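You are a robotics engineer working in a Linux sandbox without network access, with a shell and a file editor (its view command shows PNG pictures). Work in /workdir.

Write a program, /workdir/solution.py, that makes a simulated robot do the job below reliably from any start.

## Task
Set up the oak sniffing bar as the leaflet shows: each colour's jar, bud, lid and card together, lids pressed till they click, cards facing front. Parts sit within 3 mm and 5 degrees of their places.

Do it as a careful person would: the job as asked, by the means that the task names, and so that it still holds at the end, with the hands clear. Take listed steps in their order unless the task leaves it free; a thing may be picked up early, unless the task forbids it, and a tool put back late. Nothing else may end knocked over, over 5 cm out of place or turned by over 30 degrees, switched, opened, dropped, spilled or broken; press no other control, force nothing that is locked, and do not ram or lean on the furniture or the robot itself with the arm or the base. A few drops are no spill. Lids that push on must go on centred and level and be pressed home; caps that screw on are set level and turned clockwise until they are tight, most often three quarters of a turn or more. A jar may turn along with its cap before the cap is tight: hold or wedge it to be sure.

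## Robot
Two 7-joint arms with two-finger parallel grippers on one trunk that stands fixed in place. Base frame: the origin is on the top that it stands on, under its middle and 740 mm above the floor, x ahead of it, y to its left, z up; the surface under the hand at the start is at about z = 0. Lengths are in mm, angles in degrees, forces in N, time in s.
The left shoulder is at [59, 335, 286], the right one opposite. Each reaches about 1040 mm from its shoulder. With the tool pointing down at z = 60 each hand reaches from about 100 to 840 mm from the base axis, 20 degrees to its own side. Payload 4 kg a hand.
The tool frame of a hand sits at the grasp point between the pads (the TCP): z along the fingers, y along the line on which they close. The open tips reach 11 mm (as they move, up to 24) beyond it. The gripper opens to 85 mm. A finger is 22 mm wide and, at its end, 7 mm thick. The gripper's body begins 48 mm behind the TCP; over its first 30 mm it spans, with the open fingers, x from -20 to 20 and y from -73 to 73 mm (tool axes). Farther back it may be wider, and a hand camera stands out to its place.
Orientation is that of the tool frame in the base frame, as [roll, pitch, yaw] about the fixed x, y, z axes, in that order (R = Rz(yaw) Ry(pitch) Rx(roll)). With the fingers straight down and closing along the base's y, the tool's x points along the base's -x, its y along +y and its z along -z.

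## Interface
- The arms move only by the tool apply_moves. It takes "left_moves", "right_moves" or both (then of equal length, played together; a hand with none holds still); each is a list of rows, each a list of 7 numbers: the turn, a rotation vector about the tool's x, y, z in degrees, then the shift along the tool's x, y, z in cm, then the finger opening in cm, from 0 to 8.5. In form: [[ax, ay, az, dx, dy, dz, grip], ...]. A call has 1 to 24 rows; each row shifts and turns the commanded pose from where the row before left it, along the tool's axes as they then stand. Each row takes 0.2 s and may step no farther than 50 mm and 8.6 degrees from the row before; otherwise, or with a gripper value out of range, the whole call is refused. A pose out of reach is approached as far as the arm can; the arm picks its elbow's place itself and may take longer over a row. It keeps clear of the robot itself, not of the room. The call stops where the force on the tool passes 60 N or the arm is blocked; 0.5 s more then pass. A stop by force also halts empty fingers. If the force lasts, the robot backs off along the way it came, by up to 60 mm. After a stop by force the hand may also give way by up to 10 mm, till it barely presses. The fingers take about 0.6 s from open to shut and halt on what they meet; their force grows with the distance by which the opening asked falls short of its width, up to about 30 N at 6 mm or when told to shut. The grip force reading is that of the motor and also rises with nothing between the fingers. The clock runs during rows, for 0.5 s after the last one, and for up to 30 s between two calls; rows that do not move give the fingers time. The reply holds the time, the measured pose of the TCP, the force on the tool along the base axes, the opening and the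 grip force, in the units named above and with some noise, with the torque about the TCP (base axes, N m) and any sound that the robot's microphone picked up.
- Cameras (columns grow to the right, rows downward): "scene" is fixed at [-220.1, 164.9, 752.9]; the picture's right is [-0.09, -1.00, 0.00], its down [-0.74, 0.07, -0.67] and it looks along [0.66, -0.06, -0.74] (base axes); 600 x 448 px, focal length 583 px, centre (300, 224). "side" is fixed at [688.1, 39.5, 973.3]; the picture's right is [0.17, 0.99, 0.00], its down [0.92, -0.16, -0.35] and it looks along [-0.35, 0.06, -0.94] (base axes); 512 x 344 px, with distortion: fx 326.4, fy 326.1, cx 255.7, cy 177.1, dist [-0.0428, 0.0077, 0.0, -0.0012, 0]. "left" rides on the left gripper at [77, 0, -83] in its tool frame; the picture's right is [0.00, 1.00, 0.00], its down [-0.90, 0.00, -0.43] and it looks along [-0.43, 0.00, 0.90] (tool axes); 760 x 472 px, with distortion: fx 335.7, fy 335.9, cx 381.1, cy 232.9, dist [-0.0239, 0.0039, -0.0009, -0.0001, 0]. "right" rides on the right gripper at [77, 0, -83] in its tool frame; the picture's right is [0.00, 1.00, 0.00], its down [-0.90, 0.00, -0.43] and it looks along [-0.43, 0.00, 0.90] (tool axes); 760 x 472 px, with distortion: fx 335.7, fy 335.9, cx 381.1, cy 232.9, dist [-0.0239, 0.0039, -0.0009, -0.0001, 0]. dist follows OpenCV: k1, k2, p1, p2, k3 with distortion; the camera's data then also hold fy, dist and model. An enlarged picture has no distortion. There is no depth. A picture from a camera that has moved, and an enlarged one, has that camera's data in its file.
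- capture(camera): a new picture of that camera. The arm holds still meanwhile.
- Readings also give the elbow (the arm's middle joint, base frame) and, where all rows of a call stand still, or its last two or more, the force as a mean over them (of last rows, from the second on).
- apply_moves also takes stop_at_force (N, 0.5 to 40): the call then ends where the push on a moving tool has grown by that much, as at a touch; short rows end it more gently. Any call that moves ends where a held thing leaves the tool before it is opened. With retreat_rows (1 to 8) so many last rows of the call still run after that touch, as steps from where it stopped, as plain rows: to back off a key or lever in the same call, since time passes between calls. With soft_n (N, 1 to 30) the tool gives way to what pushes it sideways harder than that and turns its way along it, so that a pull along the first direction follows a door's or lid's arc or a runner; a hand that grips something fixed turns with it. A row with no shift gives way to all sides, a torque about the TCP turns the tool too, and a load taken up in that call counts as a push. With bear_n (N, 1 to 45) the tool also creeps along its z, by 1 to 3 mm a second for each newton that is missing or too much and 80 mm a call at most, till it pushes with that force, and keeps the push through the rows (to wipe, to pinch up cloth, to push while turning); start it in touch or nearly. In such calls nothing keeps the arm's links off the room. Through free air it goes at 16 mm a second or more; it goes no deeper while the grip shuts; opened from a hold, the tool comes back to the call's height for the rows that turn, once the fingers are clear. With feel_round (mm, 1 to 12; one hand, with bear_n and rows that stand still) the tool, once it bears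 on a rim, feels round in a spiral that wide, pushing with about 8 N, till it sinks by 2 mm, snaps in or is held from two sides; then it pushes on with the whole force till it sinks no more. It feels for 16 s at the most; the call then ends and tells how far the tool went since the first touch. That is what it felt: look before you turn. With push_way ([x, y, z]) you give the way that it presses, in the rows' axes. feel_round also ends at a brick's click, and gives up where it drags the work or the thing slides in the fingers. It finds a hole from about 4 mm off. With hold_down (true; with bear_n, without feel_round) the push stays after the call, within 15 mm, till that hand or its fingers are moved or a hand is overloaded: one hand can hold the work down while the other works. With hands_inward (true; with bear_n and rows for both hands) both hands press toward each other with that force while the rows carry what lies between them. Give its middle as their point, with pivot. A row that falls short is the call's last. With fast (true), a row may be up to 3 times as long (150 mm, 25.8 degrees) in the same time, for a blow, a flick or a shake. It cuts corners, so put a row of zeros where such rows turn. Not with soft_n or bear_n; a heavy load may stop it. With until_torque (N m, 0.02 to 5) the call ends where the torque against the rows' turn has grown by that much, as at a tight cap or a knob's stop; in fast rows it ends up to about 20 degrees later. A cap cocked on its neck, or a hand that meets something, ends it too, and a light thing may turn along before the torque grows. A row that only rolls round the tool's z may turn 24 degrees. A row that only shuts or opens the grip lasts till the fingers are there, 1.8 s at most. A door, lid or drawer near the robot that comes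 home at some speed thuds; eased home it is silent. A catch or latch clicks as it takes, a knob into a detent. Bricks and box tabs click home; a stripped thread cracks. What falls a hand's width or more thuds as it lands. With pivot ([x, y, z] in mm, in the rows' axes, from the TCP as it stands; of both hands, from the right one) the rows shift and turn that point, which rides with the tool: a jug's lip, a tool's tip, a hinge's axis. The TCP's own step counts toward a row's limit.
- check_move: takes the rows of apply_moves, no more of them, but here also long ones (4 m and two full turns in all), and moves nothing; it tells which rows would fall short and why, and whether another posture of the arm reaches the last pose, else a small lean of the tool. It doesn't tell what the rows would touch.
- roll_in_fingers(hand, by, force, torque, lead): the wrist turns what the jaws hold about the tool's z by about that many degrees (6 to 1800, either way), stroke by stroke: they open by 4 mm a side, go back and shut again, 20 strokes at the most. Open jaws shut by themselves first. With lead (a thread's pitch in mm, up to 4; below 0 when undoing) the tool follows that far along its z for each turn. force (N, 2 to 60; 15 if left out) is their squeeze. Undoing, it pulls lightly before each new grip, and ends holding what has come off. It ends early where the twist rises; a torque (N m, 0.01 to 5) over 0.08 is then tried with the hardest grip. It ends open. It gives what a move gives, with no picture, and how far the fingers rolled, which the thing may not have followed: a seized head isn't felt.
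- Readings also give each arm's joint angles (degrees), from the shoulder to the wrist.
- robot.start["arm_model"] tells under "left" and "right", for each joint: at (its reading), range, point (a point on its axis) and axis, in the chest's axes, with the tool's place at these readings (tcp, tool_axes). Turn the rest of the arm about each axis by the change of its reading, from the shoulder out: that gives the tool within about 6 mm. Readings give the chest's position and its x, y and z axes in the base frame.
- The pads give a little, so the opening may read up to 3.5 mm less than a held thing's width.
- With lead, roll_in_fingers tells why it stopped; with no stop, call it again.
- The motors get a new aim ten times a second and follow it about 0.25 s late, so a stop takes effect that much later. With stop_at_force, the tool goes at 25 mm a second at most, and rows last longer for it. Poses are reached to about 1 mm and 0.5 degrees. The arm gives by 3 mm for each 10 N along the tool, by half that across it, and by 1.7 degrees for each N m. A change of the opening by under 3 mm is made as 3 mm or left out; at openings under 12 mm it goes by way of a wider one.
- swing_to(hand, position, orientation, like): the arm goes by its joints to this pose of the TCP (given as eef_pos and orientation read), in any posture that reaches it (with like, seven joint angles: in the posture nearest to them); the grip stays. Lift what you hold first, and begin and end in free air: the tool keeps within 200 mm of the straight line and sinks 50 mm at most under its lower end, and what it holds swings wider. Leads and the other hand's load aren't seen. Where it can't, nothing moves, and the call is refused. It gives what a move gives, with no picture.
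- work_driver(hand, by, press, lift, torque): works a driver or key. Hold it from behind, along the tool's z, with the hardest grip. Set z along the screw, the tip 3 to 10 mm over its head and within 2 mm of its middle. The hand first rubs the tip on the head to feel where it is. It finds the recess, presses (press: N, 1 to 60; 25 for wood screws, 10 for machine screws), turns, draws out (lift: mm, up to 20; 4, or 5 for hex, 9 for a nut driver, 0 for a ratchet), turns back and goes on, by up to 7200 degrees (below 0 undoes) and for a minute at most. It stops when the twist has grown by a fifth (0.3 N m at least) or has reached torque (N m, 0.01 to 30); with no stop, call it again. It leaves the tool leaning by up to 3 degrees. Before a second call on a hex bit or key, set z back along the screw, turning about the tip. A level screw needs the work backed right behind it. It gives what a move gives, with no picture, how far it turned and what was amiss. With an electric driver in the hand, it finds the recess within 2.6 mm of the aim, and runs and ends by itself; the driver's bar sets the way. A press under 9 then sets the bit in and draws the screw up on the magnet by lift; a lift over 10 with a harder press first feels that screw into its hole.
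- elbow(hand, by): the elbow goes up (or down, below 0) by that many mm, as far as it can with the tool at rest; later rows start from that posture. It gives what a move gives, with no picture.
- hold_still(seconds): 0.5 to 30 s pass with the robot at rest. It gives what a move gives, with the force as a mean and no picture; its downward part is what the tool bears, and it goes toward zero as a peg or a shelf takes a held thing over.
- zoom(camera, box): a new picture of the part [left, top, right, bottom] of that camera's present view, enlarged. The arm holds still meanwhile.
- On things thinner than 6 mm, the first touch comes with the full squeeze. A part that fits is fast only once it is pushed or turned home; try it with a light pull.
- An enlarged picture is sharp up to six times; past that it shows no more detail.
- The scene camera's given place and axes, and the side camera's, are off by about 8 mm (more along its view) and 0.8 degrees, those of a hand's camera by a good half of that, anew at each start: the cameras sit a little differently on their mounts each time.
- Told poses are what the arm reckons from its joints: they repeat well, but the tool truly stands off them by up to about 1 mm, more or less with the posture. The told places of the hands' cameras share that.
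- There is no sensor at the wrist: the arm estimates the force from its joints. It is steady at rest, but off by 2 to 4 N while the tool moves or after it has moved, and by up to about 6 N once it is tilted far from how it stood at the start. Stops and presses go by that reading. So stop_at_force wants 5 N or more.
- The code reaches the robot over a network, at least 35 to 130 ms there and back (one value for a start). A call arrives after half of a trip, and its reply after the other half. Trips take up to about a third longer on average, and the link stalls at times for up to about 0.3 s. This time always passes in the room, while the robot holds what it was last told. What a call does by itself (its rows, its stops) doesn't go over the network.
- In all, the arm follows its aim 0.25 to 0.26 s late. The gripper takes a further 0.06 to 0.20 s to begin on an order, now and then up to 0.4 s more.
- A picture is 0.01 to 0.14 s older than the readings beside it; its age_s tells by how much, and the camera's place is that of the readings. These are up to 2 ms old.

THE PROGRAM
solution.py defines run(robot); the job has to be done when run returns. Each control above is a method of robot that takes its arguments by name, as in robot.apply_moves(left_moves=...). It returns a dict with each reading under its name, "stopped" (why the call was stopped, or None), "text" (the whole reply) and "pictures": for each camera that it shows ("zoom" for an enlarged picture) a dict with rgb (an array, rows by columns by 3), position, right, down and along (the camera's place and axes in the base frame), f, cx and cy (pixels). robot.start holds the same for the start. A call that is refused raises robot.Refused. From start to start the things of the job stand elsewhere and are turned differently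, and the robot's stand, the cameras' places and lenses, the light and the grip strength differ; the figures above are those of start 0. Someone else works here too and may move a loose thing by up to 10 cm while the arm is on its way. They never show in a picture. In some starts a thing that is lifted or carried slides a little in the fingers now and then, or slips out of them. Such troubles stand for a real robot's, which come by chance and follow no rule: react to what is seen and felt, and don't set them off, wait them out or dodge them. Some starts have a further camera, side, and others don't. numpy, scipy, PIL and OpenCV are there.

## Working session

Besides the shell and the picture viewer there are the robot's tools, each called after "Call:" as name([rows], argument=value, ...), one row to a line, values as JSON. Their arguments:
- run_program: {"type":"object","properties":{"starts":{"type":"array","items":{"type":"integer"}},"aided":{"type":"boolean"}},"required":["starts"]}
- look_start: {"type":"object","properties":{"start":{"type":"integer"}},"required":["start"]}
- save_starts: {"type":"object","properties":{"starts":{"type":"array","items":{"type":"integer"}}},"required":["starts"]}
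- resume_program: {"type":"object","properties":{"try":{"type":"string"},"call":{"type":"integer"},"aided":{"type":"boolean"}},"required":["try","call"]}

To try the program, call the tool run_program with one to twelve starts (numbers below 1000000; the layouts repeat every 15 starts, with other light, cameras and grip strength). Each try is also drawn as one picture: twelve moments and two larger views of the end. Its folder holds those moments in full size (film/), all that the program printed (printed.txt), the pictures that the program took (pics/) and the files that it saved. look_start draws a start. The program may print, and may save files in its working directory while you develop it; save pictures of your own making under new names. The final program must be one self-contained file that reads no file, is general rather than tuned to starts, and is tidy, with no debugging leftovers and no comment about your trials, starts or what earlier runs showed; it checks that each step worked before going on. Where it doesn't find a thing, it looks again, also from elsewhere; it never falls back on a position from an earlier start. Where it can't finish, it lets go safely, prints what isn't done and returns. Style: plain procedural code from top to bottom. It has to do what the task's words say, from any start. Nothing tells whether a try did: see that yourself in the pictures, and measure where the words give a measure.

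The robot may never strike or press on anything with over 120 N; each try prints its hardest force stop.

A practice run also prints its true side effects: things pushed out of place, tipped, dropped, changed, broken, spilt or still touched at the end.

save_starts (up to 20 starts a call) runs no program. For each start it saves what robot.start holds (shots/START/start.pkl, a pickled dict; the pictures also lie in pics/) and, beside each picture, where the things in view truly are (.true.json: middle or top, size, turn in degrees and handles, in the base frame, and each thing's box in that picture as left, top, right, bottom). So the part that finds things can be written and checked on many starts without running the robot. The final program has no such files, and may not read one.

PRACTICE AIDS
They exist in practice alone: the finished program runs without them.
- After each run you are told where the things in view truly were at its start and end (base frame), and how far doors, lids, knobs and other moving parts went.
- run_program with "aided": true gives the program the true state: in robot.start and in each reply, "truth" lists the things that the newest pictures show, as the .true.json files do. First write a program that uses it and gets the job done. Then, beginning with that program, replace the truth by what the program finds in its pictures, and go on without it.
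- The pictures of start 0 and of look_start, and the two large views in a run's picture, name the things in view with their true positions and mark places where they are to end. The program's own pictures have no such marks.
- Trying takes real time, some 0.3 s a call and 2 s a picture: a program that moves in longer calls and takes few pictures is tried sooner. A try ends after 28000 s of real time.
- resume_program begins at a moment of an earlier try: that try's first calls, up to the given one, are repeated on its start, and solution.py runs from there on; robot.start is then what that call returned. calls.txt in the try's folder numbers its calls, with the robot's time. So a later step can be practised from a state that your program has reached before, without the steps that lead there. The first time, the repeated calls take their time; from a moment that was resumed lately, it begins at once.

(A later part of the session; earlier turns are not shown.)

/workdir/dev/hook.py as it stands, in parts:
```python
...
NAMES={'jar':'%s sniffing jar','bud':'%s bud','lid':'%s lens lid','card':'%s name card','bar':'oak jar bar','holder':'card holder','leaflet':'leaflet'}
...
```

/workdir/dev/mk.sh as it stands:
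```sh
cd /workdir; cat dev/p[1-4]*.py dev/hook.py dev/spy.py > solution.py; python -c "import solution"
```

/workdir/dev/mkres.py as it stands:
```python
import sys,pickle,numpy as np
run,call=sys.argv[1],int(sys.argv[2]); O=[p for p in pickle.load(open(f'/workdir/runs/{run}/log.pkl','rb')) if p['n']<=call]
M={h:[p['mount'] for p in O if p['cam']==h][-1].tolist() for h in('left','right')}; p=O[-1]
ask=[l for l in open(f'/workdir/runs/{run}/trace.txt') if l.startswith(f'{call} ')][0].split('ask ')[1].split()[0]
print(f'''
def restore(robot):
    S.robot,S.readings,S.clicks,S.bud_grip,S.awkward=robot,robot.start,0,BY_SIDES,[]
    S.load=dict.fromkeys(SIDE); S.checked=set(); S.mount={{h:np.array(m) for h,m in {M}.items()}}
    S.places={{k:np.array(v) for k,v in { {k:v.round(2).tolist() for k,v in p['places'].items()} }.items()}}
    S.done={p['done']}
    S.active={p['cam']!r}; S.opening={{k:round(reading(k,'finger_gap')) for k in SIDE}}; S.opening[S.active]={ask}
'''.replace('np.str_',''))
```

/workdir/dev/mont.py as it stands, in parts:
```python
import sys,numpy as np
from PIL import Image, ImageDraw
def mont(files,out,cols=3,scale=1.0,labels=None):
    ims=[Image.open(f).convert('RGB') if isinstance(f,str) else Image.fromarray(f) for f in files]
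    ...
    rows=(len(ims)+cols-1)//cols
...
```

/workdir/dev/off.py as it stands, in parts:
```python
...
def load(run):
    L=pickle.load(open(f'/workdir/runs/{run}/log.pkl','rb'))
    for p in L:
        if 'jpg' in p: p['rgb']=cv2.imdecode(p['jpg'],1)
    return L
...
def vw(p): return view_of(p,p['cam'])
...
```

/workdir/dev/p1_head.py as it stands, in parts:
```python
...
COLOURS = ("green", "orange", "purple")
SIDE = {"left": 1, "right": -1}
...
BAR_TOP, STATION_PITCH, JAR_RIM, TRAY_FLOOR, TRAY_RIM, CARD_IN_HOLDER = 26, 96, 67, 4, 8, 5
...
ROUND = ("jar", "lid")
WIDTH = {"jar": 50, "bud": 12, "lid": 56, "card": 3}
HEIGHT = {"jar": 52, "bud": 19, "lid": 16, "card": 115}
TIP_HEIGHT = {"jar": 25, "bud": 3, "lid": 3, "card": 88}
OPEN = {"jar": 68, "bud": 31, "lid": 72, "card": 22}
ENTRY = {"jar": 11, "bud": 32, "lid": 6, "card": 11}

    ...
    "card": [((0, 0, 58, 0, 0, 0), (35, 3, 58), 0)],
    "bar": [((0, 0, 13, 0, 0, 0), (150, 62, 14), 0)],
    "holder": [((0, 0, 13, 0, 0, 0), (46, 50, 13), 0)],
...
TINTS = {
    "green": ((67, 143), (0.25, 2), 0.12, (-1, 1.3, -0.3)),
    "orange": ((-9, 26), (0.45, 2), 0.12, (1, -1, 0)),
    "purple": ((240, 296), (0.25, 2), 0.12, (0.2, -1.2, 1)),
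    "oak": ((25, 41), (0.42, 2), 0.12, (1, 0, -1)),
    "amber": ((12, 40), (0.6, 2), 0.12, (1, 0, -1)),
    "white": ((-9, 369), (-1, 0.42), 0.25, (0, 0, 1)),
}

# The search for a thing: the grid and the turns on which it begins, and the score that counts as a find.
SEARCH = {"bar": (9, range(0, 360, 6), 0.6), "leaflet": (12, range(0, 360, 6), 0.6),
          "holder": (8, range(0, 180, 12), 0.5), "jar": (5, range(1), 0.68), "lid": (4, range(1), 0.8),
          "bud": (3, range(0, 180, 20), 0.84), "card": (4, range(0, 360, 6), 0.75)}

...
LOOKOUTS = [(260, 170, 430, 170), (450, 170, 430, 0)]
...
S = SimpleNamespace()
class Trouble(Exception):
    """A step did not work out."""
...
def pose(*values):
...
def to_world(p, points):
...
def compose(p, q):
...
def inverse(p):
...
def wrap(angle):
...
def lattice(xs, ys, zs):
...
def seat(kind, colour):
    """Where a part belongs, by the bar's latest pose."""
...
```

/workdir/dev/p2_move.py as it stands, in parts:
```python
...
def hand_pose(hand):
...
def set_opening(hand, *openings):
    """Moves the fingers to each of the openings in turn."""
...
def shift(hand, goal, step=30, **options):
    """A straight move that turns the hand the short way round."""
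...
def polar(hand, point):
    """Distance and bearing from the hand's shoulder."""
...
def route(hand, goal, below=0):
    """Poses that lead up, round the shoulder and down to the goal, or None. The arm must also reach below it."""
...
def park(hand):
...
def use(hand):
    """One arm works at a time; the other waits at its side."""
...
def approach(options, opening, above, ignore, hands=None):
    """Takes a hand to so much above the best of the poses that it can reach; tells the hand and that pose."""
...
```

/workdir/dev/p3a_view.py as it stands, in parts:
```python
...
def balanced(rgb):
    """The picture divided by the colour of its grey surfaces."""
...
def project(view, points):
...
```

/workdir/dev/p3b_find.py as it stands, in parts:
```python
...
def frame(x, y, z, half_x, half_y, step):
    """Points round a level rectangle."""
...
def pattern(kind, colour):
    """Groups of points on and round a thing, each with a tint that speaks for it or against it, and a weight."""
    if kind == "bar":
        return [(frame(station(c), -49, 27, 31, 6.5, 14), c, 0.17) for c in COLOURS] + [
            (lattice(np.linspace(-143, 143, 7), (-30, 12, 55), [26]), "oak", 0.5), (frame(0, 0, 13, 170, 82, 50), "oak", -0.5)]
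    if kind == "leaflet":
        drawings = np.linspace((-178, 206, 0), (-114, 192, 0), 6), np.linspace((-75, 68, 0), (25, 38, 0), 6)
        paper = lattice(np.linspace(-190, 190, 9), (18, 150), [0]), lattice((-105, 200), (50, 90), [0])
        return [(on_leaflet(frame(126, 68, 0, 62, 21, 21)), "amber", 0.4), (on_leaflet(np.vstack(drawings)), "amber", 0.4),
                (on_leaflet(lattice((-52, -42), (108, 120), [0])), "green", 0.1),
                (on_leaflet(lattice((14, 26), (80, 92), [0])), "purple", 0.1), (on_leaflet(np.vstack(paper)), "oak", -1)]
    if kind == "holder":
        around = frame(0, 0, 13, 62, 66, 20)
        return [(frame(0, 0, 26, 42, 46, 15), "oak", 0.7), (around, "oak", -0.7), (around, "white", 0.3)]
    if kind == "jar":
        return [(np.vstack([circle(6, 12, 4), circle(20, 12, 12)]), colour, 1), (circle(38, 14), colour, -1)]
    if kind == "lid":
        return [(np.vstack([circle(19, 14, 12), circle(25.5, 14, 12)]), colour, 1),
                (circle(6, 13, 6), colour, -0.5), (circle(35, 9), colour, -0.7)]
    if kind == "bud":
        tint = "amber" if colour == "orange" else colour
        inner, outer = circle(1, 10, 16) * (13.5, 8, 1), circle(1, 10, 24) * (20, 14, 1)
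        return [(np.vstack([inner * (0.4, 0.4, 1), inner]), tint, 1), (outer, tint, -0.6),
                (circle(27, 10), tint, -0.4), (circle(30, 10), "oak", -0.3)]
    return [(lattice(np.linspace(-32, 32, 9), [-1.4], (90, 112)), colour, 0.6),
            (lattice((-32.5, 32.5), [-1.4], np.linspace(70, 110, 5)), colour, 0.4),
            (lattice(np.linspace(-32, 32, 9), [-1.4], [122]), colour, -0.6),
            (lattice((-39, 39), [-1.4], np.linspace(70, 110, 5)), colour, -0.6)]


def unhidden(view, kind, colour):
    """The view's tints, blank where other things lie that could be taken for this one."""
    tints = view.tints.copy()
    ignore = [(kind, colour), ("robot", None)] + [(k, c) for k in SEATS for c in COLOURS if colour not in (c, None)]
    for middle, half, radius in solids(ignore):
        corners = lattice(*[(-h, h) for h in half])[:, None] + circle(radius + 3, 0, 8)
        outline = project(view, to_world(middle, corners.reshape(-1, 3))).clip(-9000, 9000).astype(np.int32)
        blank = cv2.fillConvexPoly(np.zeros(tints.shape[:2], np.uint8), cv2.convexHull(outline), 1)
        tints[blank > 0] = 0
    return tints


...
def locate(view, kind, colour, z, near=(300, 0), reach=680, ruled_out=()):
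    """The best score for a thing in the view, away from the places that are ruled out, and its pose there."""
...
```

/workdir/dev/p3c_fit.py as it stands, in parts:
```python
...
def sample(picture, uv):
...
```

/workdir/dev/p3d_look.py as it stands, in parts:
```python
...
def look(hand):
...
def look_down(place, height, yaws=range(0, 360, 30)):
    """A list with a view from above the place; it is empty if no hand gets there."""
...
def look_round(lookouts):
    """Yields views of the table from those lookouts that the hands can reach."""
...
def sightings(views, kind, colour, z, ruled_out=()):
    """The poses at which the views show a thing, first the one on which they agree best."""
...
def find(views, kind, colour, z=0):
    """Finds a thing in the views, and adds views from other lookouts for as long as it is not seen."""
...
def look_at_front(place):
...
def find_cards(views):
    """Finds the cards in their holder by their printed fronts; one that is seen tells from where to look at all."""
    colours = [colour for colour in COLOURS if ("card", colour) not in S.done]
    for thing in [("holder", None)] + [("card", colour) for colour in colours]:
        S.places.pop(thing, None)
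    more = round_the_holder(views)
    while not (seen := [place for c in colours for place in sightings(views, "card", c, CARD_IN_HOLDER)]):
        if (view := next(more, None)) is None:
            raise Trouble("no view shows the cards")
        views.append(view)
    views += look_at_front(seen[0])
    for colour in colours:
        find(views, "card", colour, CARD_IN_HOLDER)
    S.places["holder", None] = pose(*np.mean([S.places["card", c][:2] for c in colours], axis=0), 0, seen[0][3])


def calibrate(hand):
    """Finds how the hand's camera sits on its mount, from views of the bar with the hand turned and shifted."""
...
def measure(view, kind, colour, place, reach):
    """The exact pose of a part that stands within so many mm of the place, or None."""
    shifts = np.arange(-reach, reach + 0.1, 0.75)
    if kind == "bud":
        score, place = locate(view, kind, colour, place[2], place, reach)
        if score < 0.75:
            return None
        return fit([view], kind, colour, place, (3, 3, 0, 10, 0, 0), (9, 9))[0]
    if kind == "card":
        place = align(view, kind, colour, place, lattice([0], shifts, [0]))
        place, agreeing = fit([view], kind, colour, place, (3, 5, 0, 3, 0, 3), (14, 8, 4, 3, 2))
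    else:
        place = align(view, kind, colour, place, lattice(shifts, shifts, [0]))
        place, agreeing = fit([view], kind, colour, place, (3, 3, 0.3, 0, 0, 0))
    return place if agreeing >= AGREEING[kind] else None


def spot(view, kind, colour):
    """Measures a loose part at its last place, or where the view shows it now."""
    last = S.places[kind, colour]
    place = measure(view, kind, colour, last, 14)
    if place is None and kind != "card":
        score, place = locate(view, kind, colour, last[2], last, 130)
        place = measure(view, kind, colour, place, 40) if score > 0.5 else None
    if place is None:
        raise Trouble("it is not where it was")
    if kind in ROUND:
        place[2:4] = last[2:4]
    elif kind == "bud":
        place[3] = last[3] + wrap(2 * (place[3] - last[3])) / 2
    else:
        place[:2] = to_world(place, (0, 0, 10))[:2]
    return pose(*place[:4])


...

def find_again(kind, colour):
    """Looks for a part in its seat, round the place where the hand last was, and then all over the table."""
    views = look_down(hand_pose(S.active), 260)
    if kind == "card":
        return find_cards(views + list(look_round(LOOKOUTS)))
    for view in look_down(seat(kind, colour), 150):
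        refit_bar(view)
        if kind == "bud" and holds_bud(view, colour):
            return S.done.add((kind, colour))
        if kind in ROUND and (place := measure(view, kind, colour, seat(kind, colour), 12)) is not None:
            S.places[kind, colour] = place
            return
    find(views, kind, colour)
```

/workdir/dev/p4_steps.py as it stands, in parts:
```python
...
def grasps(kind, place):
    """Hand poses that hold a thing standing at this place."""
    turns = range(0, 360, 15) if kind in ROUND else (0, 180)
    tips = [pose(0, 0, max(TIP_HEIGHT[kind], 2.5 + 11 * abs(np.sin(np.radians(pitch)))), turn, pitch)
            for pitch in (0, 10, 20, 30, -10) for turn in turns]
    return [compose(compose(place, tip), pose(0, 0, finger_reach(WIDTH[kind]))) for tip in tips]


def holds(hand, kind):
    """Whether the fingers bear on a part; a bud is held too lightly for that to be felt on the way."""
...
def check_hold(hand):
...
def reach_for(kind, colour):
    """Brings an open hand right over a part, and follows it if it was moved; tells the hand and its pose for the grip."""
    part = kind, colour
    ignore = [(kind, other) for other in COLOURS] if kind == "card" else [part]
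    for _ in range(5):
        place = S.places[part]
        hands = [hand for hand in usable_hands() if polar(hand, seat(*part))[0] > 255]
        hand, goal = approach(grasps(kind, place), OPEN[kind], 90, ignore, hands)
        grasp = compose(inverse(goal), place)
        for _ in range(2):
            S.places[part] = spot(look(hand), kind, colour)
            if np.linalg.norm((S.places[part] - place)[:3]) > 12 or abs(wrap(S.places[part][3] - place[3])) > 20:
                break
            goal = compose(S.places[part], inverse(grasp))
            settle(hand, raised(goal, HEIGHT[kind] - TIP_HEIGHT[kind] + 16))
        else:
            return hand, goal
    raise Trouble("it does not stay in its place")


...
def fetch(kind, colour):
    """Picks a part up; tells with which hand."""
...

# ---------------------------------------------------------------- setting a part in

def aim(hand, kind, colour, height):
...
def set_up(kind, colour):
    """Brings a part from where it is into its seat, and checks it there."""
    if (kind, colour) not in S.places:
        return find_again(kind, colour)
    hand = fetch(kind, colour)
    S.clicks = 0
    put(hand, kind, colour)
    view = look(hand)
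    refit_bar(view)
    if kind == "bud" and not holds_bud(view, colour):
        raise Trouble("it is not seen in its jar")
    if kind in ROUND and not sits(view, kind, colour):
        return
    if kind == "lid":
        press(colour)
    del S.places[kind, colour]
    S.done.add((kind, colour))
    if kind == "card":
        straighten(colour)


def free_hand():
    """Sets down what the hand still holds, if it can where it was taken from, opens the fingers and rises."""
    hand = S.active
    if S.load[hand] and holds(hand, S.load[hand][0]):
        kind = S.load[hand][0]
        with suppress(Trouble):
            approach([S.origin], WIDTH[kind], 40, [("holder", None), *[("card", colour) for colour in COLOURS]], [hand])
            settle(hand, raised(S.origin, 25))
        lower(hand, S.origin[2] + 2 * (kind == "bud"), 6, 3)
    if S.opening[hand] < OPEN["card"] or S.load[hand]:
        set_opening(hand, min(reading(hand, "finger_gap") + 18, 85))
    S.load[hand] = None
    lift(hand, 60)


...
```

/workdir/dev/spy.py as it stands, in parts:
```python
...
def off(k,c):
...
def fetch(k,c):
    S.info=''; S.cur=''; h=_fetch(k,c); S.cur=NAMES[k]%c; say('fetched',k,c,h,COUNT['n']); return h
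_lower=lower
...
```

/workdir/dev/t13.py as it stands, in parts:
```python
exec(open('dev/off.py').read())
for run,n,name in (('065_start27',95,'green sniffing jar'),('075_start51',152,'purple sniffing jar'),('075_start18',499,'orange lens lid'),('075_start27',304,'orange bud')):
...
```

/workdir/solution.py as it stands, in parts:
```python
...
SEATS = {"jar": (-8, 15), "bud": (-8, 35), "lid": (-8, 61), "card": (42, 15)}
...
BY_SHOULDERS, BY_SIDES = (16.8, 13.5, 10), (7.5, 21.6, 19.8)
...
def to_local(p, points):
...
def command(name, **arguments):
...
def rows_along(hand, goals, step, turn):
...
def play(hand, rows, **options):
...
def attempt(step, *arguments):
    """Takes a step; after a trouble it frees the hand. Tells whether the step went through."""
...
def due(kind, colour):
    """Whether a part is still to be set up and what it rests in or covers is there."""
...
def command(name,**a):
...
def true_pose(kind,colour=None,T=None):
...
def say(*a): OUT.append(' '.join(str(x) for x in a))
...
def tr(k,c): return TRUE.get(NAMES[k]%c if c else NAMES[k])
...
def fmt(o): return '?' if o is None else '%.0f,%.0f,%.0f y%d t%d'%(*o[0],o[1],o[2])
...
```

View /workdir/dev/m1.png

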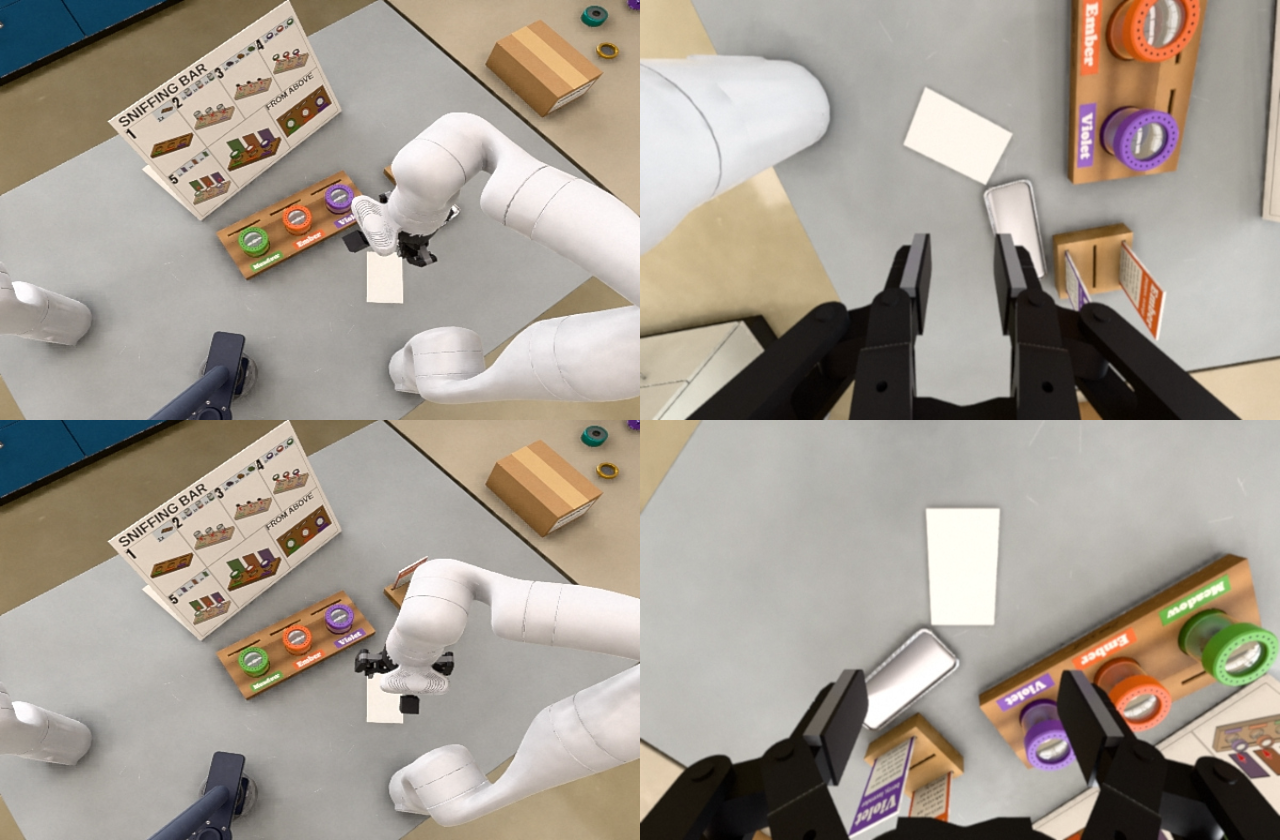

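Call:
resume_program(try="075_start51", call=558, aided=true)

```text
start 51: the program ran to its end; ended at 748 s after 39 calls; force stops 0; side effects: none; picture: runs/077_start51/film.png
truly, at the start (base frame, mm): oak jar bar middle [342.0, -66.0, 14.0], turned -50.0 degrees; green sniffing jar middle [16.0, 133.0, 26.0], turned -60.0 degrees; green bud middle [423.0, -354.0, 14.0], turned 38.0 degrees; green name card middle [567.0, -270.0, 63.0], turned -58.0 degrees; orange sniffing jar middle [141.0, 97.0, 26.0], turned -78.0 degrees; orange bud middle [352.0, -290.0, 14.0], turned 52.0 degrees; orange name card middle [599.0, -249.0, 63.0], turned -58.0 degrees; purple sniffing jar middle [77.0, -125.0, 26.0], turned -6.0 degrees; purple bud middle [387.0, -322.0, 14.0], turned 66.0 degrees; purple name card middle [535.0, -290.0, 63.0], turned -58.0 degrees; green lens lid middle [303.0, 240.0, 8.0], turned -63.0 degrees; orange lens lid middle [213.0, 181.0, 8.0], turned -69.0 degrees; purple lens lid middle [182.0, 319.0, 8.0], turned -29.0 degrees; leaflet middle [550.0, 85.0, 133.0], turned -36.0 degrees; sample tray middle [387.0, -322.0, 4.0], turned -42.0 degrees; card holder middle [566.0, -270.0, 13.0], turned -58.0 degrees
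truly, at the end (base frame, mm): oak jar bar middle [342.0, -66.0, 14.0], turned -50.0 degrees; green sniffing jar middle [274.0, 3.0, 41.0], turned 175.0 degrees; green bud middle [274.0, 1.0, 45.0], turned -49.0 degrees; green name card middle [261.0, -300.0, 6.0], turned -56.0 degrees; orange sniffing jar middle [336.0, -71.0, 41.0], turned 115.0 degrees; orange bud middle [335.0, -69.0, 45.0], turned 134.0 degrees; orange name card middle [531.0, -270.0, 63.0], turned -48.0 degrees; purple sniffing jar middle [398.0, -144.0, 41.0], turned 36.0 degrees; purple bud middle [398.0, -144.0, 45.0], turned 130.0 degrees; purple name card middle [474.0, -321.0, 63.0], turned -48.0 degrees; green lens lid middle [274.0, 3.0, 69.0], turned -82.0 degrees; orange lens lid middle [336.0, -71.0, 69.0], turned -74.0 degrees; purple lens lid middle [398.0, -144.0, 69.0], turned -79.0 degrees; sample tray middle [387.0, -322.0, 4.0], turned -42.0 degrees; card holder middle [504.0, -294.0, 13.0], turned -48.0 degrees
dropped [262.0, -299.0, 6.0] [70.0, 3.0, 115.0] -56.0 95 [0.0, 12.0] gap 30.1 0.0 [ 248.9 -250.6  259.9  -58.1    0.     0.1]
above [262.0, -299.0, 6.0] [70.0, 3.0, 115.0] -56.0 95 [0.0, 12.0] gap 85.0 0.1 [ 261.7 -297.6  107.    34.     0.1    0.2]
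left 9.4
down [262.0, -299.0, 6.0] [70.0, 3.0, 115.0] -56.0 95 [0.0, 12.0] gap 76.3 0.3 [ 261.5 -299.4   14.4   34.    -0.4    0.1]
ground 0.027961834010136855
set [262.0, -299.0, 6.0] [70.0, 3.0, 115.0] -56.0 95 [0.0, 12.0] gap 76.3 0.1 [ 262.2 -298.8   16.6   34.1    0.3   -0.2]
grip [261.0, -299.0, 6.0] [70.0, 3.0, 115.0] -56.0 95 [0.0, 13.0] gap 70.0 27.3 [ 262.1 -298.7   16.9   34.1    0.3   -0.2]
up [261.0, -299.0, 66.0] [70.0, 3.0, 115.0] -56.0 95 [60.0, 73.0] gap 70.0 28.0 [ 262.2 -298.5   77.2   34.1    0.3   -0.1]
held [261.0, -299.0, 66.0] [70.0, 3.0, 115.0] -56.0 95 [60.0, 73.0] gap 70.0 27.6 [ 262.1 -298.5   77.    34.1    0.3   -0.2]
end [261.0, -300.0, 6.0] [70.0, 3.0, 115.0] -56.0 95 [0.0, 12.0] gap 84.7 0.0 [ 261.5 -299.9  117.1   34.     0.3   -0.1]

39 748.3
```

```bash
cd /workdir; python3 - <<'EOF'
exec(open('dev/off.py').read())
ims=[]
for r in sorted(glob.glob('runs/07[25]_*')+glob.glob('runs/06[25]_*')):
    L=pickle.load(open(r+'/log.pkl','rb'))
    p=L[1]; rgb=cv2.imdecode(p['jpg'],1)
    b=balanced(rgb.astype(np.float32)); g=np.median((rgb/np.maximum(b,1e-3)).reshape(-1,3),0)
    im=cv2.resize(rgb,(240,150),interpolation=cv2.INTER_AREA); cv2.putText(im,'%s %d'%(r.split('start')[1],g.mean()),(2,14),0,.5,(255,0,0),2); ims.append(im)
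ims+=[ims[0]*0]*(-len(ims)%8)
cv2.imwrite('dev/m1.png',np.vstack([np.hstack(ims[i:i+8]) for i in range(0,len(ims),8)])[...,::-1])
EOF
```

```text
(no output)
```

View /workdir/dev/m1.png

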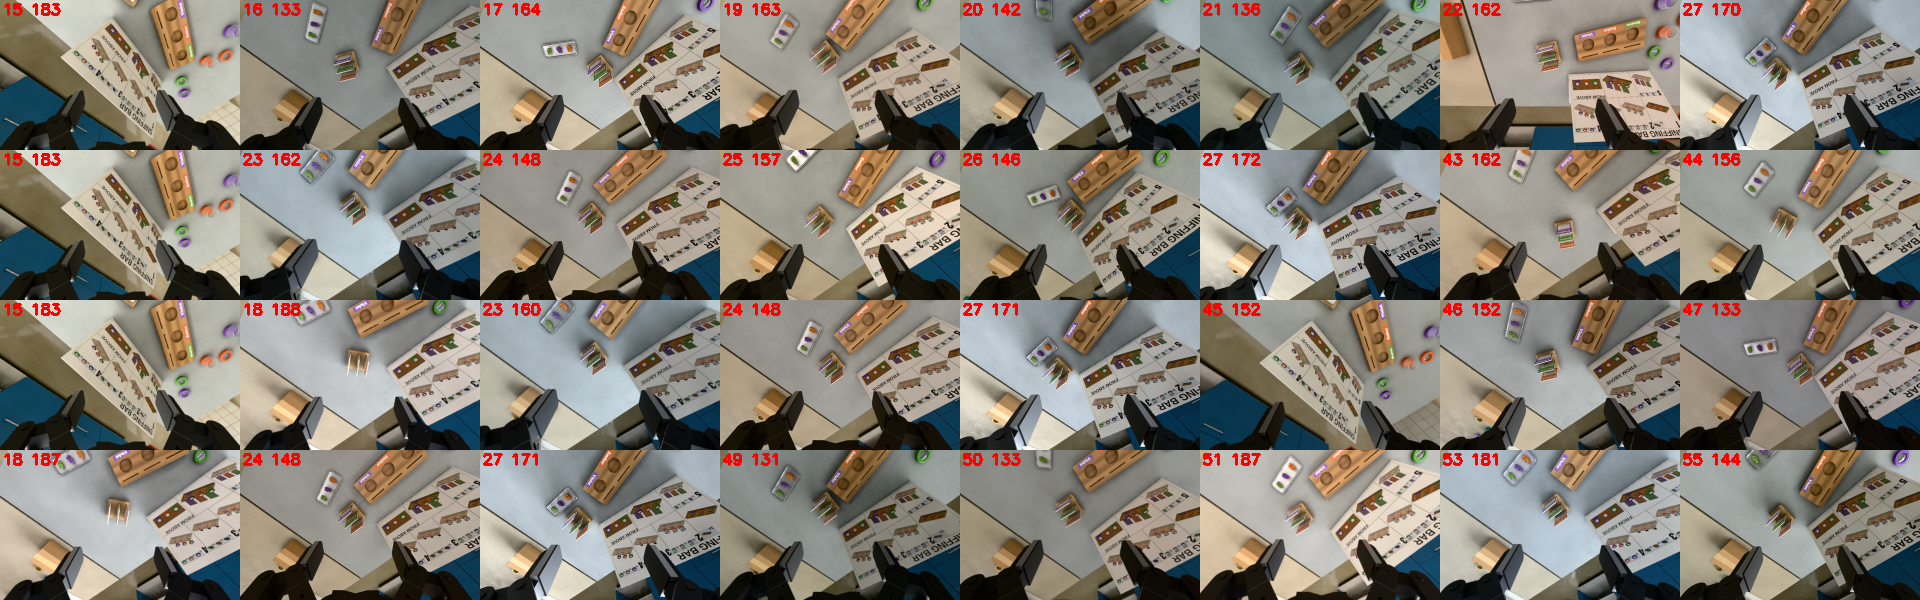

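```bash
cd /workdir; diff dev/p2_move.py dev/old4/p2_move.py | head; python3 - <<'EOF'
def sub(f,a,b):
    f='dev/'+f; s=open(f).read(); assert s.count(a)==1,(f,a,s.count(a)); open(f,'w').write(s.replace(a,b))
sub('p1_head.py','''WIDTH = {"jar": 50, "bud": 12, "lid": 56, "card": 3}
HEIGHT = {"jar": 52, "bud": 19, "lid": 16, "card": 115}
TIP_HEIGHT = {"jar": 25, "bud": 3, "lid": 3, "card": 88}
OPEN = {"jar": 68, "bud": 31, "lid": 72, "card": 22}
''','''
# The kind "flat" is a card that has fallen over. Its length lies along x, and its colour is "bright" if it is face down.
WIDTH = {"jar": 50, "bud": 12, "lid": 56, "card": 3, "flat": 70}
HEIGHT = {"jar": 52, "bud": 19, "lid": 16, "card": 115, "flat": 3}
TIP_HEIGHT = {"jar": 25, "bud": 3, "lid": 3, "card": 88, "flat": -1}
OPEN = {"jar": 68, "bud": 31, "lid": 72, "card": 22, "flat": 84}
''')
sub('p1_head.py','''    "bar": [((0, 0, 13''','''    "flat": [((0, 0, 2, 0, 0, 0), (58, 35, 2), 0)],
    "bar": [((0, 0, 13''')
sub('p1_head.py','''    "white": ((-9, 369), (-1, 0.42), 0.25, (0, 0, 1)),
''','''    "white": ((-9, 369), (-1, 0.42), 0.25, (0, 0, 1)),
    "bright": ((-9, 369), (-1, 0.25), 1.2, (0, 0, 1)),
''')
sub('p1_head.py','''"card": (4, range(0, 360, 6), 0.75)}''','''"card": (4, range(0, 360, 6), 0.75),
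          "flat": (4, range(0, 360, 6), 0.7)}''')
sub('p3b_find.py','''    return [(lattice(np.linspace(-32, 32, 9), [-1.4], (90, 112))''','''    if kind == "flat":
        return [(frame(0, 0, 3, 55, 32.5, 12), colour, 0.6), (frame(43, 0, 3, 11, 32, 12), colour, 0.4),
                (frame(0, 0, 3, 62, 39.5, 12), colour, -1)]
    return [(lattice(np.linspace(-32, 32, 9), [-1.4], (90, 112))''')
sub('p3b_find.py','''for c in COLOURS if colour not in (c, None)]
''','''for c in COLOURS if colour in set(COLOURS) - {c}]
''')
sub('p3d_look.py','''    for colour in colours:
        find(views, "card", colour, CARD_IN_HOLDER)
    S.places["holder", None] = pose(*np.mean([S.places["card", c][:2] for c in colours], axis=0), 0, seen[0][3])
''','''    for colour in colours:
        with suppress(Trouble):
            find(views, "card", colour, CARD_IN_HOLDER)
    middle = np.mean([S.places["card", c][:2] for c in colours if ("card", c) in S.places], axis=0)
    S.places["holder", None] = pose(*middle, 0, seen[0][3])
''')
sub('p3d_look.py','''    if kind == "bud":
        score, place = locate(view, kind, colour, place[2], place, reach)
        if score < 0.75:
            return None
''','''    if kind == "flat":
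        score, place = locate(view, kind, colour, place[2], place, reach)
        return place if score > 0.6 else None
    if kind == "bud":
        score, place = locate(view, kind, colour, place[2], place, reach)
        if score < 0.75:
            return None
''')
sub('p3d_look.py','''    elif kind == "bud":
        place[3] = last[3] + wrap(2 * (place[3] - last[3])) / 2
    else:
        place[:2] = to_world(place, (0, 0, 10))[:2]
''','''    elif kind == "card":
        place[:2] = to_world(place, (0, 0, 10))[:2]
    else:
        place[3] = last[3] + wrap(2 * (place[3] - last[3])) / 2
''')
sub('p3d_look.py','''def find_again(kind, colour):
    """Looks for a part in its seat, round the place where the hand last was, and then all over the table."""
    views = look_down(hand_pose(S.active), 260)
    if kind == "card":
        return find_cards(views + list(look_round(LOOKOUTS)))
    for view in look_down(seat(kind, colour), 150):
''','''def find_fallen(colour):
    """Looks for a card that lies flat on the table; tells the colour that it shows, or None."""
    faces = colour, "bright"
    for face in faces:
        S.places.pop(("flat", face), None)
    views = look_down(hand_pose(S.active), 260) + list(look_round(LOOKOUTS))
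    for face in faces:
        for place in sightings(views, "flat", face, 0)[:2]:
            if seen := sightings(look_down(place, 200), "flat", face, 0):
                S.places["flat", face] = seen[0]
                return face
    return None


def find_again(kind, colour):
    """Looks for a part in its seat, round the place where the hand last was, all over the table, and on the bar."""
    if kind == "card":
        slot = seat(kind, colour)
        if any(locate(view, kind, colour, slot[2], slot, 15)[0] > SEARCH[kind][2] for view in look_at_front(slot)):
            return S.done.add((kind, colour))
        return find_cards(list(look_round(LOOKOUTS)))
    views = look_down(hand_pose(S.active), 260)
    for view in look_down(seat(kind, colour), 150):
''')
sub('p4_steps.py','''    tips = [pose(0, 0, max(TIP_HEIGHT[kind], 2.5 + 11 * abs(np.sin(np.radians(pitch)))), turn, pitch)
            for pitch in (0, 10, 20, 30, -10) for turn in turns]
''','''    height = TIP_HEIGHT[kind]
    tips = [pose(0, 0, max(height, min(height, 2.5) + 11 * abs(np.sin(np.radians(pitch)))), turn, pitch)
            for pitch in (0, 10, 20, 30, -10) for turn in turns]
''')
sub('p4_steps.py','''if polar(hand, seat(*part))[0] > 255]''','''if kind == "flat" or polar(hand, seat(*part))[0] > 255]''')
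sub('p4_steps.py','''# ---------------------------------------------------------------- setting a part in
''','''def shows_heading(view, card, colour):
    """Whether the coloured heading of a card is at the top of this pose."""
    heading = to_world(card, lattice(np.linspace(-25, 25, 9), [-1.4], np.linspace(88, 108, 5)))
    return sample(view.tints[..., list(TINTS).index(colour)], project(view, heading)[None]).mean() > 0.35


def hand_over(giver, colour, face):
    """Passes a card that is held by its edges to the other hand, which takes it by its top; tells that hand."""
    taker = "left" if giver == "right" else "right"
    meeting, quarter = pose(380, 0, 380, 90 * SIDE[taker], -45), -90 if face == colour else 90
    card = compose(meeting, pose(-HEIGHT["card"] / 2, 0, 1.5, quarter, 0, quarter))
    for turn in (0, 180):
        offer = compose(compose(meeting, pose(0, 0, 0, turn)), inverse(S.load[giver][1]))
        approach([offer], WIDTH["flat"], 0, [], [giver])
        check_hold(giver)
        S.active = taker
        approach([compose(card, pose(0, 0, 180, 90))], 40, 0, [], [taker])
        if shows_heading(look(taker), card, colour):
            break
    else:
        raise Trouble("its heading is not seen")
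    before = approach([compose(grip, pose(0, 0, 55)) for grip in grasps("card", card)[:2]], 40, 0, [], [taker])[1]
    grip = compose(before, pose(0, 0, -55))
    shift(taker, grip, 10, stop_at_force=8)
    set_opening(taker, 0)
    if not holds(taker, "card"):
        set_opening(taker, 40)
        shift(taker, before)
        raise Trouble("the other hand's grip missed")
    S.first_grasp = compose(inverse(grip), card)
    S.load[giver], S.load[taker] = None, ("card", S.first_grasp)
    S.origin = compose(pose(*S.origin[:2]), inverse(S.first_grasp))
    set_opening(giver, 85)
    shift(giver, compose(hand_pose(giver), pose(0, 0, 70)))
    park(giver)
    return taker


# ---------------------------------------------------------------- setting a part in
''')
sub('p4_steps.py','''    if (kind, colour) not in S.places:
        return find_again(kind, colour)
    hand = fetch(kind, colour)
''','''    if (kind, colour) in S.places:
        hand = fetch(kind, colour)
    elif kind == "card" and (face := find_fallen(colour)):
        hand = hand_over(fetch("flat", face), colour, face)
    else:
        return find_again(kind, colour)
''')
sub('p4_steps.py','''    hand = S.active
    if S.load[hand] and holds''','''    hand = next((hand for hand in SIDE if S.load[hand]), S.active)
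    use(hand)
    if S.load[hand] and holds''')
sub('spy.py',"S.cur=NAMES[k]%c; say","S.cur=NAMES[k]%c if k in NAMES else ''; say")
EOF
cat > dev/t14.py <<'EOF'
exec(open('dev/off.py').read())
import time
for run in ('076_start51','077_start51'):
    for p in load(run)[:8]:
        if p['cam'] in SIDE:
            S.mount[p['cam']]=p['mount']; S.places=p['places']; S.done=p['done']; v=vw(p); t=time.time()
            print(run,p['n'],p['hand'][2].round(),[locate(v,'flat',f,0) for f in('bright','green')],p['truth']['green name card']['centre'],p['truth']['green name card']['yaw'],round(time.time()-t,1))
EOF
python3 dev/t14.py
```

```text
160c160
<     for floor in lowest + np.array([0, -28, 25, 50, 90, 140, 210]):
---
>     for floor in lowest + np.array([0, 25, 50, 90, 140, 210]):
169c169
<             if tries == 6:
---
>             if tries == 4:
076_start51 5 259.0 [(np.float32(1.0), array([ 246.35, -256.31,    0.  ,    6.12,    0.  ,    0.  ])), (0, None)] [246.0, -257.0, 2.0] -84.0 0.9
076_start51 9 201.0 [(np.float32(1.0), array([ 246.32, -257.16,    0.  ,  187.63,    0.  ,    0.  ])), (0, None)] [246.0, -257.0, 2.0] -84.0 0.3
076_start51 17 201.0 [(np.float32(1.0), array([ 246.42, -257.63,    0.  ,    6.68,    0.  ,    0.  ])), (0, None)] [246.0, -257.0, 2.0] -84.0 0.2
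076_start51 27 67.0 [(np.float32(1.0), array([ 245.97, -256.14,    0.  ,    6.43,    0.  ,    0.  ])), (0, None)] [246.0, -257.0, 2.0] -84.0 0.2
077_start51 5 260.0 [(np.float32(0.9999848), array([ 262.58, -300.35,    0.  ,   31.8 ,    0.  ,    0.  ])), (0, None)] [262.0, -299.0, 6.0] -56.0 0.7
077_start51 13 107.0 [(np.float32(1.0), array([ 264.41, -291.1 ,    0.  ,   34.57,    0.  ,    0.  ])), (0, None)] [262.0, -299.0, 6.0] -56.0 0.2
077_start51 22 14.0 [(np.float32(0.78746086), array([ 264.9, -293.4,    0. ,  213. ,    0. ,    0. ])), (0, None)] [262.0, -299.0, 6.0] -56.0 0.2
077_start51 25 17.0 [(np.float32(0.81338906), array([ 264.33, -292.06,    0.  ,  213.75,    0.  ,    0.  ])), (0, None)] [262.0, -299.0, 6.0] -56.0 0.2
```

```bash
cd /workdir; cat > dev/x10.py <<'EOF'
_follow=follow
def follow(hand,way):
    part=getattr(S,'part',None)
    if S.load[hand] and S.load[hand][0]!='flat' and part in DROPS and inspect.stack()[2].function=='carry':
        rows=rows_along(hand,way,40,8); n=max(int(len(rows)*DROPS.pop(part)),2); S.opening[hand]=min(S.opening[hand]+WIDTH[part[0]]+12,85)
        rows=rows[:n+3]
        for r in rows[n:]: r[6]=S.opening[hand]/10
        play(hand,rows); command('hold_still',seconds=2); command('capture',camera='scene'); command('capture',camera=hand)
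        t=tr(*part); print('DROP',part[1],COUNT['n'],t['centre'],t['yaw'],t['tilt'],t['foot_top_z'],'bar',to_local(true_pose('bar'),t['centre']).round())
        S.load[hand]=None
        raise Trouble('dropped')
    _follow(hand,way)
_set_up=set_up
def set_up(k,c): S.part=k,c; _set_up(k,c)
_sh=shows_heading
def shows_heading(v,card,c):
    r=_sh(v,card,c); t=tr('card',c); print('  heading',COUNT['n'],r,to_local(card,t['centre']).round(),t['tilt']); return r
_rl=refit_load
def refit_load(v,c):
    _rl(v,c); k,g=S.load[v.hand]; t=tr(k,c); say('  load',COUNT['n'],to_local(compose(hand_pose(v.hand),g),t['centre']).round(1),compose(inverse(S.first_grasp),g).round(1))
def _run(robot):
    restore(robot); S.trouble=None; S.bud_grip=BY_SHOULDERS
    for k in list(SEATS)[:list(SEATS).index(KINDS[0])]:
        for c in COLOURS: S.done.add((k,c)); S.checked.add((k,c)); S.places.pop((k,c),None)
    finish = {"bud": centre_bud, "card": straighten}
    for kind in KINDS:
        for colour in np.repeat(COLOURS, 4).tolist():
            if due(kind, colour) and not attempt(set_up, kind, colour):
                S.places.pop((kind, colour), None)
        print([(c,(kind,c) in S.done,fmt(off(kind,c))) for c in COLOURS])
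EOF
cat > dev/b10.sh <<'EOF'
cd /workdir; sh dev/mk.sh; python3 dev/mkres.py $1 $2 >> solution.py; cat dev/x10.py >> solution.py
echo "KINDS=['$3']; DROPS={('$3',c):f for c,f in zip(COLOURS,($4)) if f}" >> solution.py; python3 -c "import solution"
EOF
for r in 51 53 55 49 50 18 24 27; do echo $r $(grep -n "lift<press" runs/075_start$r/trace.txt | tail -1 | cut -d: -f1) $(grep -n "centre_bud" runs/075_start$r/trace.txt | tail -1 | cut -d: -f1); done; sh dev/b10.sh 075_start51 547 card .35,.5,.3; grep -n "lift<press" runs/075_start51/trace.txt | cut -c1-100
```

```text
51 548 384
53 405 313
55 405 307
49 542 443
50 578 361
18 573 455
24 539 442
27 524 436
463:463 shift<lift<press<set_up r [273.7   1.8 139.  115.   -0.2  -0. ] gap 38.5/0.1 ask 38.0 F[1.0,
491:491 shift<lift<press<set_up r [335.4 -71.8 119.   85.3  -0.1  -0.5] gap 38.1/0.0 ask 38.0 F[-0.6
492:492 shift<lift<press<set_up r [337.3 -71.3 149.3  85.2   0.   -0.1] gap 38.1/0.0 ask 38.0 F[0.4,
547:547 shift<lift<press<set_up r [ 398.4 -145.4  121.5  -50.1   -0.1   -0.2] gap 37.4/0.0 ask 38.0 
548:548 shift<lift<press<set_up r [ 398.4 -143.8  150.2  -50.1   -0.1   -0.2] gap 37.4/0.1 ask 38.0 
```

```bash
cd /workdir; sh dev/b10.sh 075_start51 548 card .35,.5,.3
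```

```text
(no output)
```

Call:
resume_program(try="075_start51", call=548, aided=true)

```text
start 51: the program ran to its end; ended at 1999 s after 794 calls; force stops 0; side effects: none; picture: runs/078_start51/film.png
truly, at the start (base frame, mm): oak jar bar middle [342.0, -66.0, 14.0], turned -50.0 degrees; green sniffing jar middle [16.0, 133.0, 26.0], turned -60.0 degrees; green bud middle [423.0, -354.0, 14.0], turned 38.0 degrees; green name card middle [567.0, -270.0, 63.0], turned -58.0 degrees; orange sniffing jar middle [141.0, 97.0, 26.0], turned -78.0 degrees; orange bud middle [352.0, -290.0, 14.0], turned 52.0 degrees; orange name card middle [599.0, -249.0, 63.0], turned -58.0 degrees; purple sniffing jar middle [77.0, -125.0, 26.0], turned -6.0 degrees; purple bud middle [387.0, -322.0, 14.0], turned 66.0 degrees; purple name card middle [535.0, -290.0, 63.0], turned -58.0 degrees; green lens lid middle [303.0, 240.0, 8.0], turned -63.0 degrees; orange lens lid middle [213.0, 181.0, 8.0], turned -69.0 degrees; purple lens lid middle [182.0, 319.0, 8.0], turned -29.0 degrees; leaflet middle [550.0, 85.0, 133.0], turned -36.0 degrees; sample tray middle [387.0, -322.0, 4.0], turned -42.0 degrees; card holder middle [566.0, -270.0, 13.0], turned -58.0 degrees
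truly, at the end (base frame, mm): oak jar bar middle [342.0, -66.0, 14.0], turned -50.0 degrees; green sniffing jar middle [274.0, 3.0, 41.0], turned 175.0 degrees; green bud middle [274.0, 1.0, 45.0], turned -49.0 degrees; green name card middle [544.0, -234.0, 28.0], turned -161.0 degrees; orange sniffing jar middle [336.0, -71.0, 41.0], turned 115.0 degrees; orange bud middle [335.0, -69.0, 45.0], turned 134.0 degrees; orange name card middle [600.0, -249.0, 63.0], turned -58.0 degrees; purple sniffing jar middle [398.0, -144.0, 41.0], turned 36.0 degrees; purple bud middle [398.0, -144.0, 45.0], turned 130.0 degrees; purple name card middle [489.0, -287.0, 20.0], turned -64.0 degrees; green lens lid middle [274.0, 3.0, 69.0], turned -82.0 degrees; orange lens lid middle [336.0, -71.0, 69.0], turned -74.0 degrees; purple lens lid middle [398.0, -144.0, 69.0], turned -79.0 degrees; card holder middle [566.0, -270.0, 13.0], turned -58.0 degrees; sample tray middle [386.0, -323.0, 4.0], turned -42.0 degrees; leaflet middle [550.0, 85.0, 133.0], turned -36.0 degrees
DROP green 14 [536.0, -242.0, 61.0] -39.0 90 [26.0, 96.0] bar [260.  35.  61.]
TROUBLE 14 set_up card green dropped
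  !! stopped 289 stopped in row 3 (right hand): the held thing left the tool; the comma
TROUBLE 289 set_up card orange the hand lost its load or was stopped on its way up
TROUBLE 395 set_up card orange it is not where it was
DROP purple 515 [492.0, -288.0, 21.0] -70.0 71 [0.0, 42.0] bar [266. -28.  21.]
TROUBLE 515 set_up card purple dropped
  MOVED 520 green name card by 35 z28 t90
  MOVED 691 purple name card by 478 z394 t27
  heading 691 False [  0. -16.  60.] 27
  unwind 700 hand_over right
  heading 708 True [  0. -18.  55.] 116
TROUBLE 715 set_up card purple the other hand's grip missed
  MOVED 727 purple name card by 471 z23 t76
  MOVED 770 purple name card by 479 z401 t31
  heading 770 False [  1. -24.  62.] 31
  heading 780 False [ -2. -23.  54.] 121
TROUBLE 780 set_up card purple its heading is not seen
[('green', False, '355,5,-44 y69 t90'), ('orange', False, '306,38,-10 y-8 t2'), ('purple', False, '168,-71,-52 y-14 t71')]

794 1999.3
```

```bash
cd /workdir; python3 - <<'EOF'
s=open('dev/x10.py').read()
s=s.replace("""        rows=rows_along(hand,way,40,8); n=max(int(len(rows)*DROPS.pop(part)),2);""","""        f=DROPS.pop(part)
        if isinstance(f,tuple):
            way=route(hand,pose(*f[:2],f[2],hand_pose(hand)[3],0,f[3])); way+=way[-1:]*3; f=1-3.5/len(rows_along(hand,way,40,8))
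        rows=rows_along(hand,way,40,8); n=max(int(len(rows)*f),2);""")
open('dev/x10.py','w').write(s)
EOF
sh dev/b10.sh 075_start51 548 card "(200,60,160,8),(200,60,160,-8),(300,-230,160,-8)"; sed -n '686,716p' runs/078_start51/trace.txt | cut -c1-175 | sed 's/ F\[[^]]*\]//'
```

```text
686 approach<hand_over<set_up<set_up r [ 486.2 -289.6   57.3 -156.3   10.2    0.1] gap 71.0/27.4 ask 0.0 q[140, -49, 120, 120, 69, 40, -41]   every row is in
687 follow<follow<approach<hand_over r [380.6 -13.5 388.3 -89.8  54.7   0.1] gap 71.0/27.9 ask 0.0 q[138, -61, 60, 111, 43, 49, 11]   
688 approach<hand_over<set_up<set_up l [ 229.5  590.3  451.  -123.1    0.    -0.2] gap 85.0/0.1 ask 40.0 q[-25, 0, 30, 80, 0, 99, 0]   every row is in reach
689 follow<follow<approach<hand_over l [345.2 202.7 463.3 124.1  34.6  -0.3] gap 39.9/0.0 ask 40.0 q[19, -19, 15, 102, -22, 74, 53]   
690 follow<follow<approach<hand_over l [381.1  85.4 466.7  89.9  44.8  -0.5] gap 39.9/0.0 ask 40.0 q[29, 0, 25, 93, -45, 84, 89]   
691 look<hand_over<set_up<set_up l [381.1  85.4 466.7  89.9  44.8  -0.5] gap 39.9/0.0 ask 40.0 q[29, 0, 25, 93, -45, 84, 89]   
692 park<use<approach<hand_over l [381.1  85.4 466.7  89.9  44.8  -0.5] gap 39.9/0.0 ask 40.0 q[29, 0, 25, 93, -45, 84, 89]   every row is in reach
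693 follow<follow<park<use l [ 265.8  473.3  453.7 -157.6   10.3    0. ] gap 39.9/0.1 ask 40.0 q[-10, -16, 17, 93, 4, 92, 5]   
694 follow<follow<park<use l [ 232.   590.9  449.7 -123.3    0.    -0.1] gap 39.9/0.1 ask 40.0 q[-22, 0, 33, 80, 0, 99, 0]   
695 approach<hand_over<set_up<set_up r [380.6 -13.4 388.1 -89.9  55.2   0. ] gap 71.0/27.4 ask 0.0 q[138, -62, 60, 111, 43, 48, 11]   right hand would fall 
696 approach<hand_over<set_up<set_up r [380.6 -13.4 388.1 -89.9  55.2   0. ] gap 71.0/27.4 ask 0.0 q[138, -62, 60, 111, 43, 48, 11]   right hand would fall 
697 approach<hand_over<set_up<set_up r [380.6 -13.4 388.1 -89.9  55.2   0. ] gap 71.0/27.4 ask 0.0 q[138, -62, 60, 111, 43, 48, 11]   right hand would fall 
698 approach<hand_over<set_up<set_up r [380.6 -13.4 388.1 -89.9  55.2   0. ] gap 71.0/27.4 ask 0.0 q[138, -62, 60, 111, 43, 48, 11]   right hand would fall 
699 approach<hand_over<set_up<set_up r [380.6 -13.4 388.1 -89.9  55.2   0. ] gap 71.0/27.4 ask 0.0 q[138, -62, 60, 111, 43, 48, 11]   right hand would fall 
700 approach<hand_over<set_up<set_up r [380.6 -13.4 388.1 -89.9  55.2   0. ] gap 71.0/27.4 ask 0.0 q[138, -62, 60, 111, 43, 48, 11]   right hand would fall 
701 shift<lift<unwind<unwind r [381.  -13.6 430.4 -89.8  55.    0.1] gap 71.0/27.9 ask 0.0 q[138, -59, 57, 105, 40, 54, 11]   
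702 unwind<approach<hand_over<set_up r [ 399.8 -330.   429.5 -179.9    0.1    0. ] gap 71.0/27.5 ask 0.0 q[0, 3, 0, 80, 0, 96, 0]   
703 approach<hand_over<set_up<set_up r [ 399.8 -330.   429.5 -179.9    0.1    0. ] gap 71.0/27.5 ask 0.0 q[0, 3, 0, 80, 0, 96, 0]   every row is in reach
704 follow<follow<approach<hand_over r [381.1  -9.3 395.7  90.2 -34.8  -0.2] gap 71.0/27.4 ask 0.0 q[17, 5, -6, 94, -33, 67, -104]   
705 approach<hand_over<set_up<set_up l [ 232.   590.8  449.7 -123.3    0.    -0.1] gap 39.9/0.2 ask 40.0 q[-22, 0, 33, 80, 0, 99, 0]   every row is in reach
706 follow<follow<approach<hand_over l [374.2 106.8 468.2  96.   43.2   0. ] gap 39.9/0.0 ask 40.0 q[32, -4, 27, 96, -41, 80, 83]   
707 follow<follow<approach<hand_over l [380.6  85.9 469.3  90.3  45.    0.4] gap 39.9/0.1 ask 40.0 q[32, 0, 28, 92, -45, 85, 89]   
708 look<hand_over<set_up<set_up l [380.6  85.9 469.3  90.3  45.    0.4] gap 39.9/0.1 ask 40.0 q[32, 0, 28, 92, -45, 85, 89]   
709 approach<hand_over<set_up<set_up l [380.6  85.9 469.3  90.3  45.    0.4] gap 39.9/0.1 ask 40.0 q[32, 0, 28, 92, -45, 85, 89]   every row is in reach
710 follow<follow<approach<hand_over l [379.7  77.2 458.4 176.3   2.2  43.4] gap 39.9/0.1 ask 40.0 q[32, 1, 26, 93, -44, 83, 2]   
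711 follow<follow<approach<hand_over l [380.3  76.5 458.3 179.9   0.2  45.1] gap 39.9/0.1 ask 40.0 q[31, 0, 26, 95, -45, 82, 0]   
712 shift<hand_over<set_up<set_up l [ 379.5   36.8  418.7 -179.8    0.1   45.1] gap 39.9/0.1 ask 40.0 q[34, 2, 23, 100, -47, 72, 0]   
713 set_opening<hand_over<set_up<set_up l [ 378.3   34.9  423.2 -179.6    0.    46.3] gap 6.3/26.6 ask 0.0 q[34, 2, 23, 100, -48, 72, 1]   
714 set_opening<hand_over<set_up<set_up l [ 378.    35.   423.3 -179.5    0.1   46.3] gap 39.9/0.0 ask 40.0 q[34, 1, 23, 101, -48, 72, 1]   
715 shift<hand_over<set_up<set_up l [381.3  78.3 454.8 179.9   0.1  43.7] gap 39.9/0.0 ask 40.0 q[31, 0, 25, 94, -44, 82, 0]   
716 park<use<free_hand<attempt l [381.3  78.3 454.8 179.9   0.1  43.7] gap 39.9/0.0 ask 40.0 q[31, 0, 25, 94, -44, 82, 0]   every row is in reach
```

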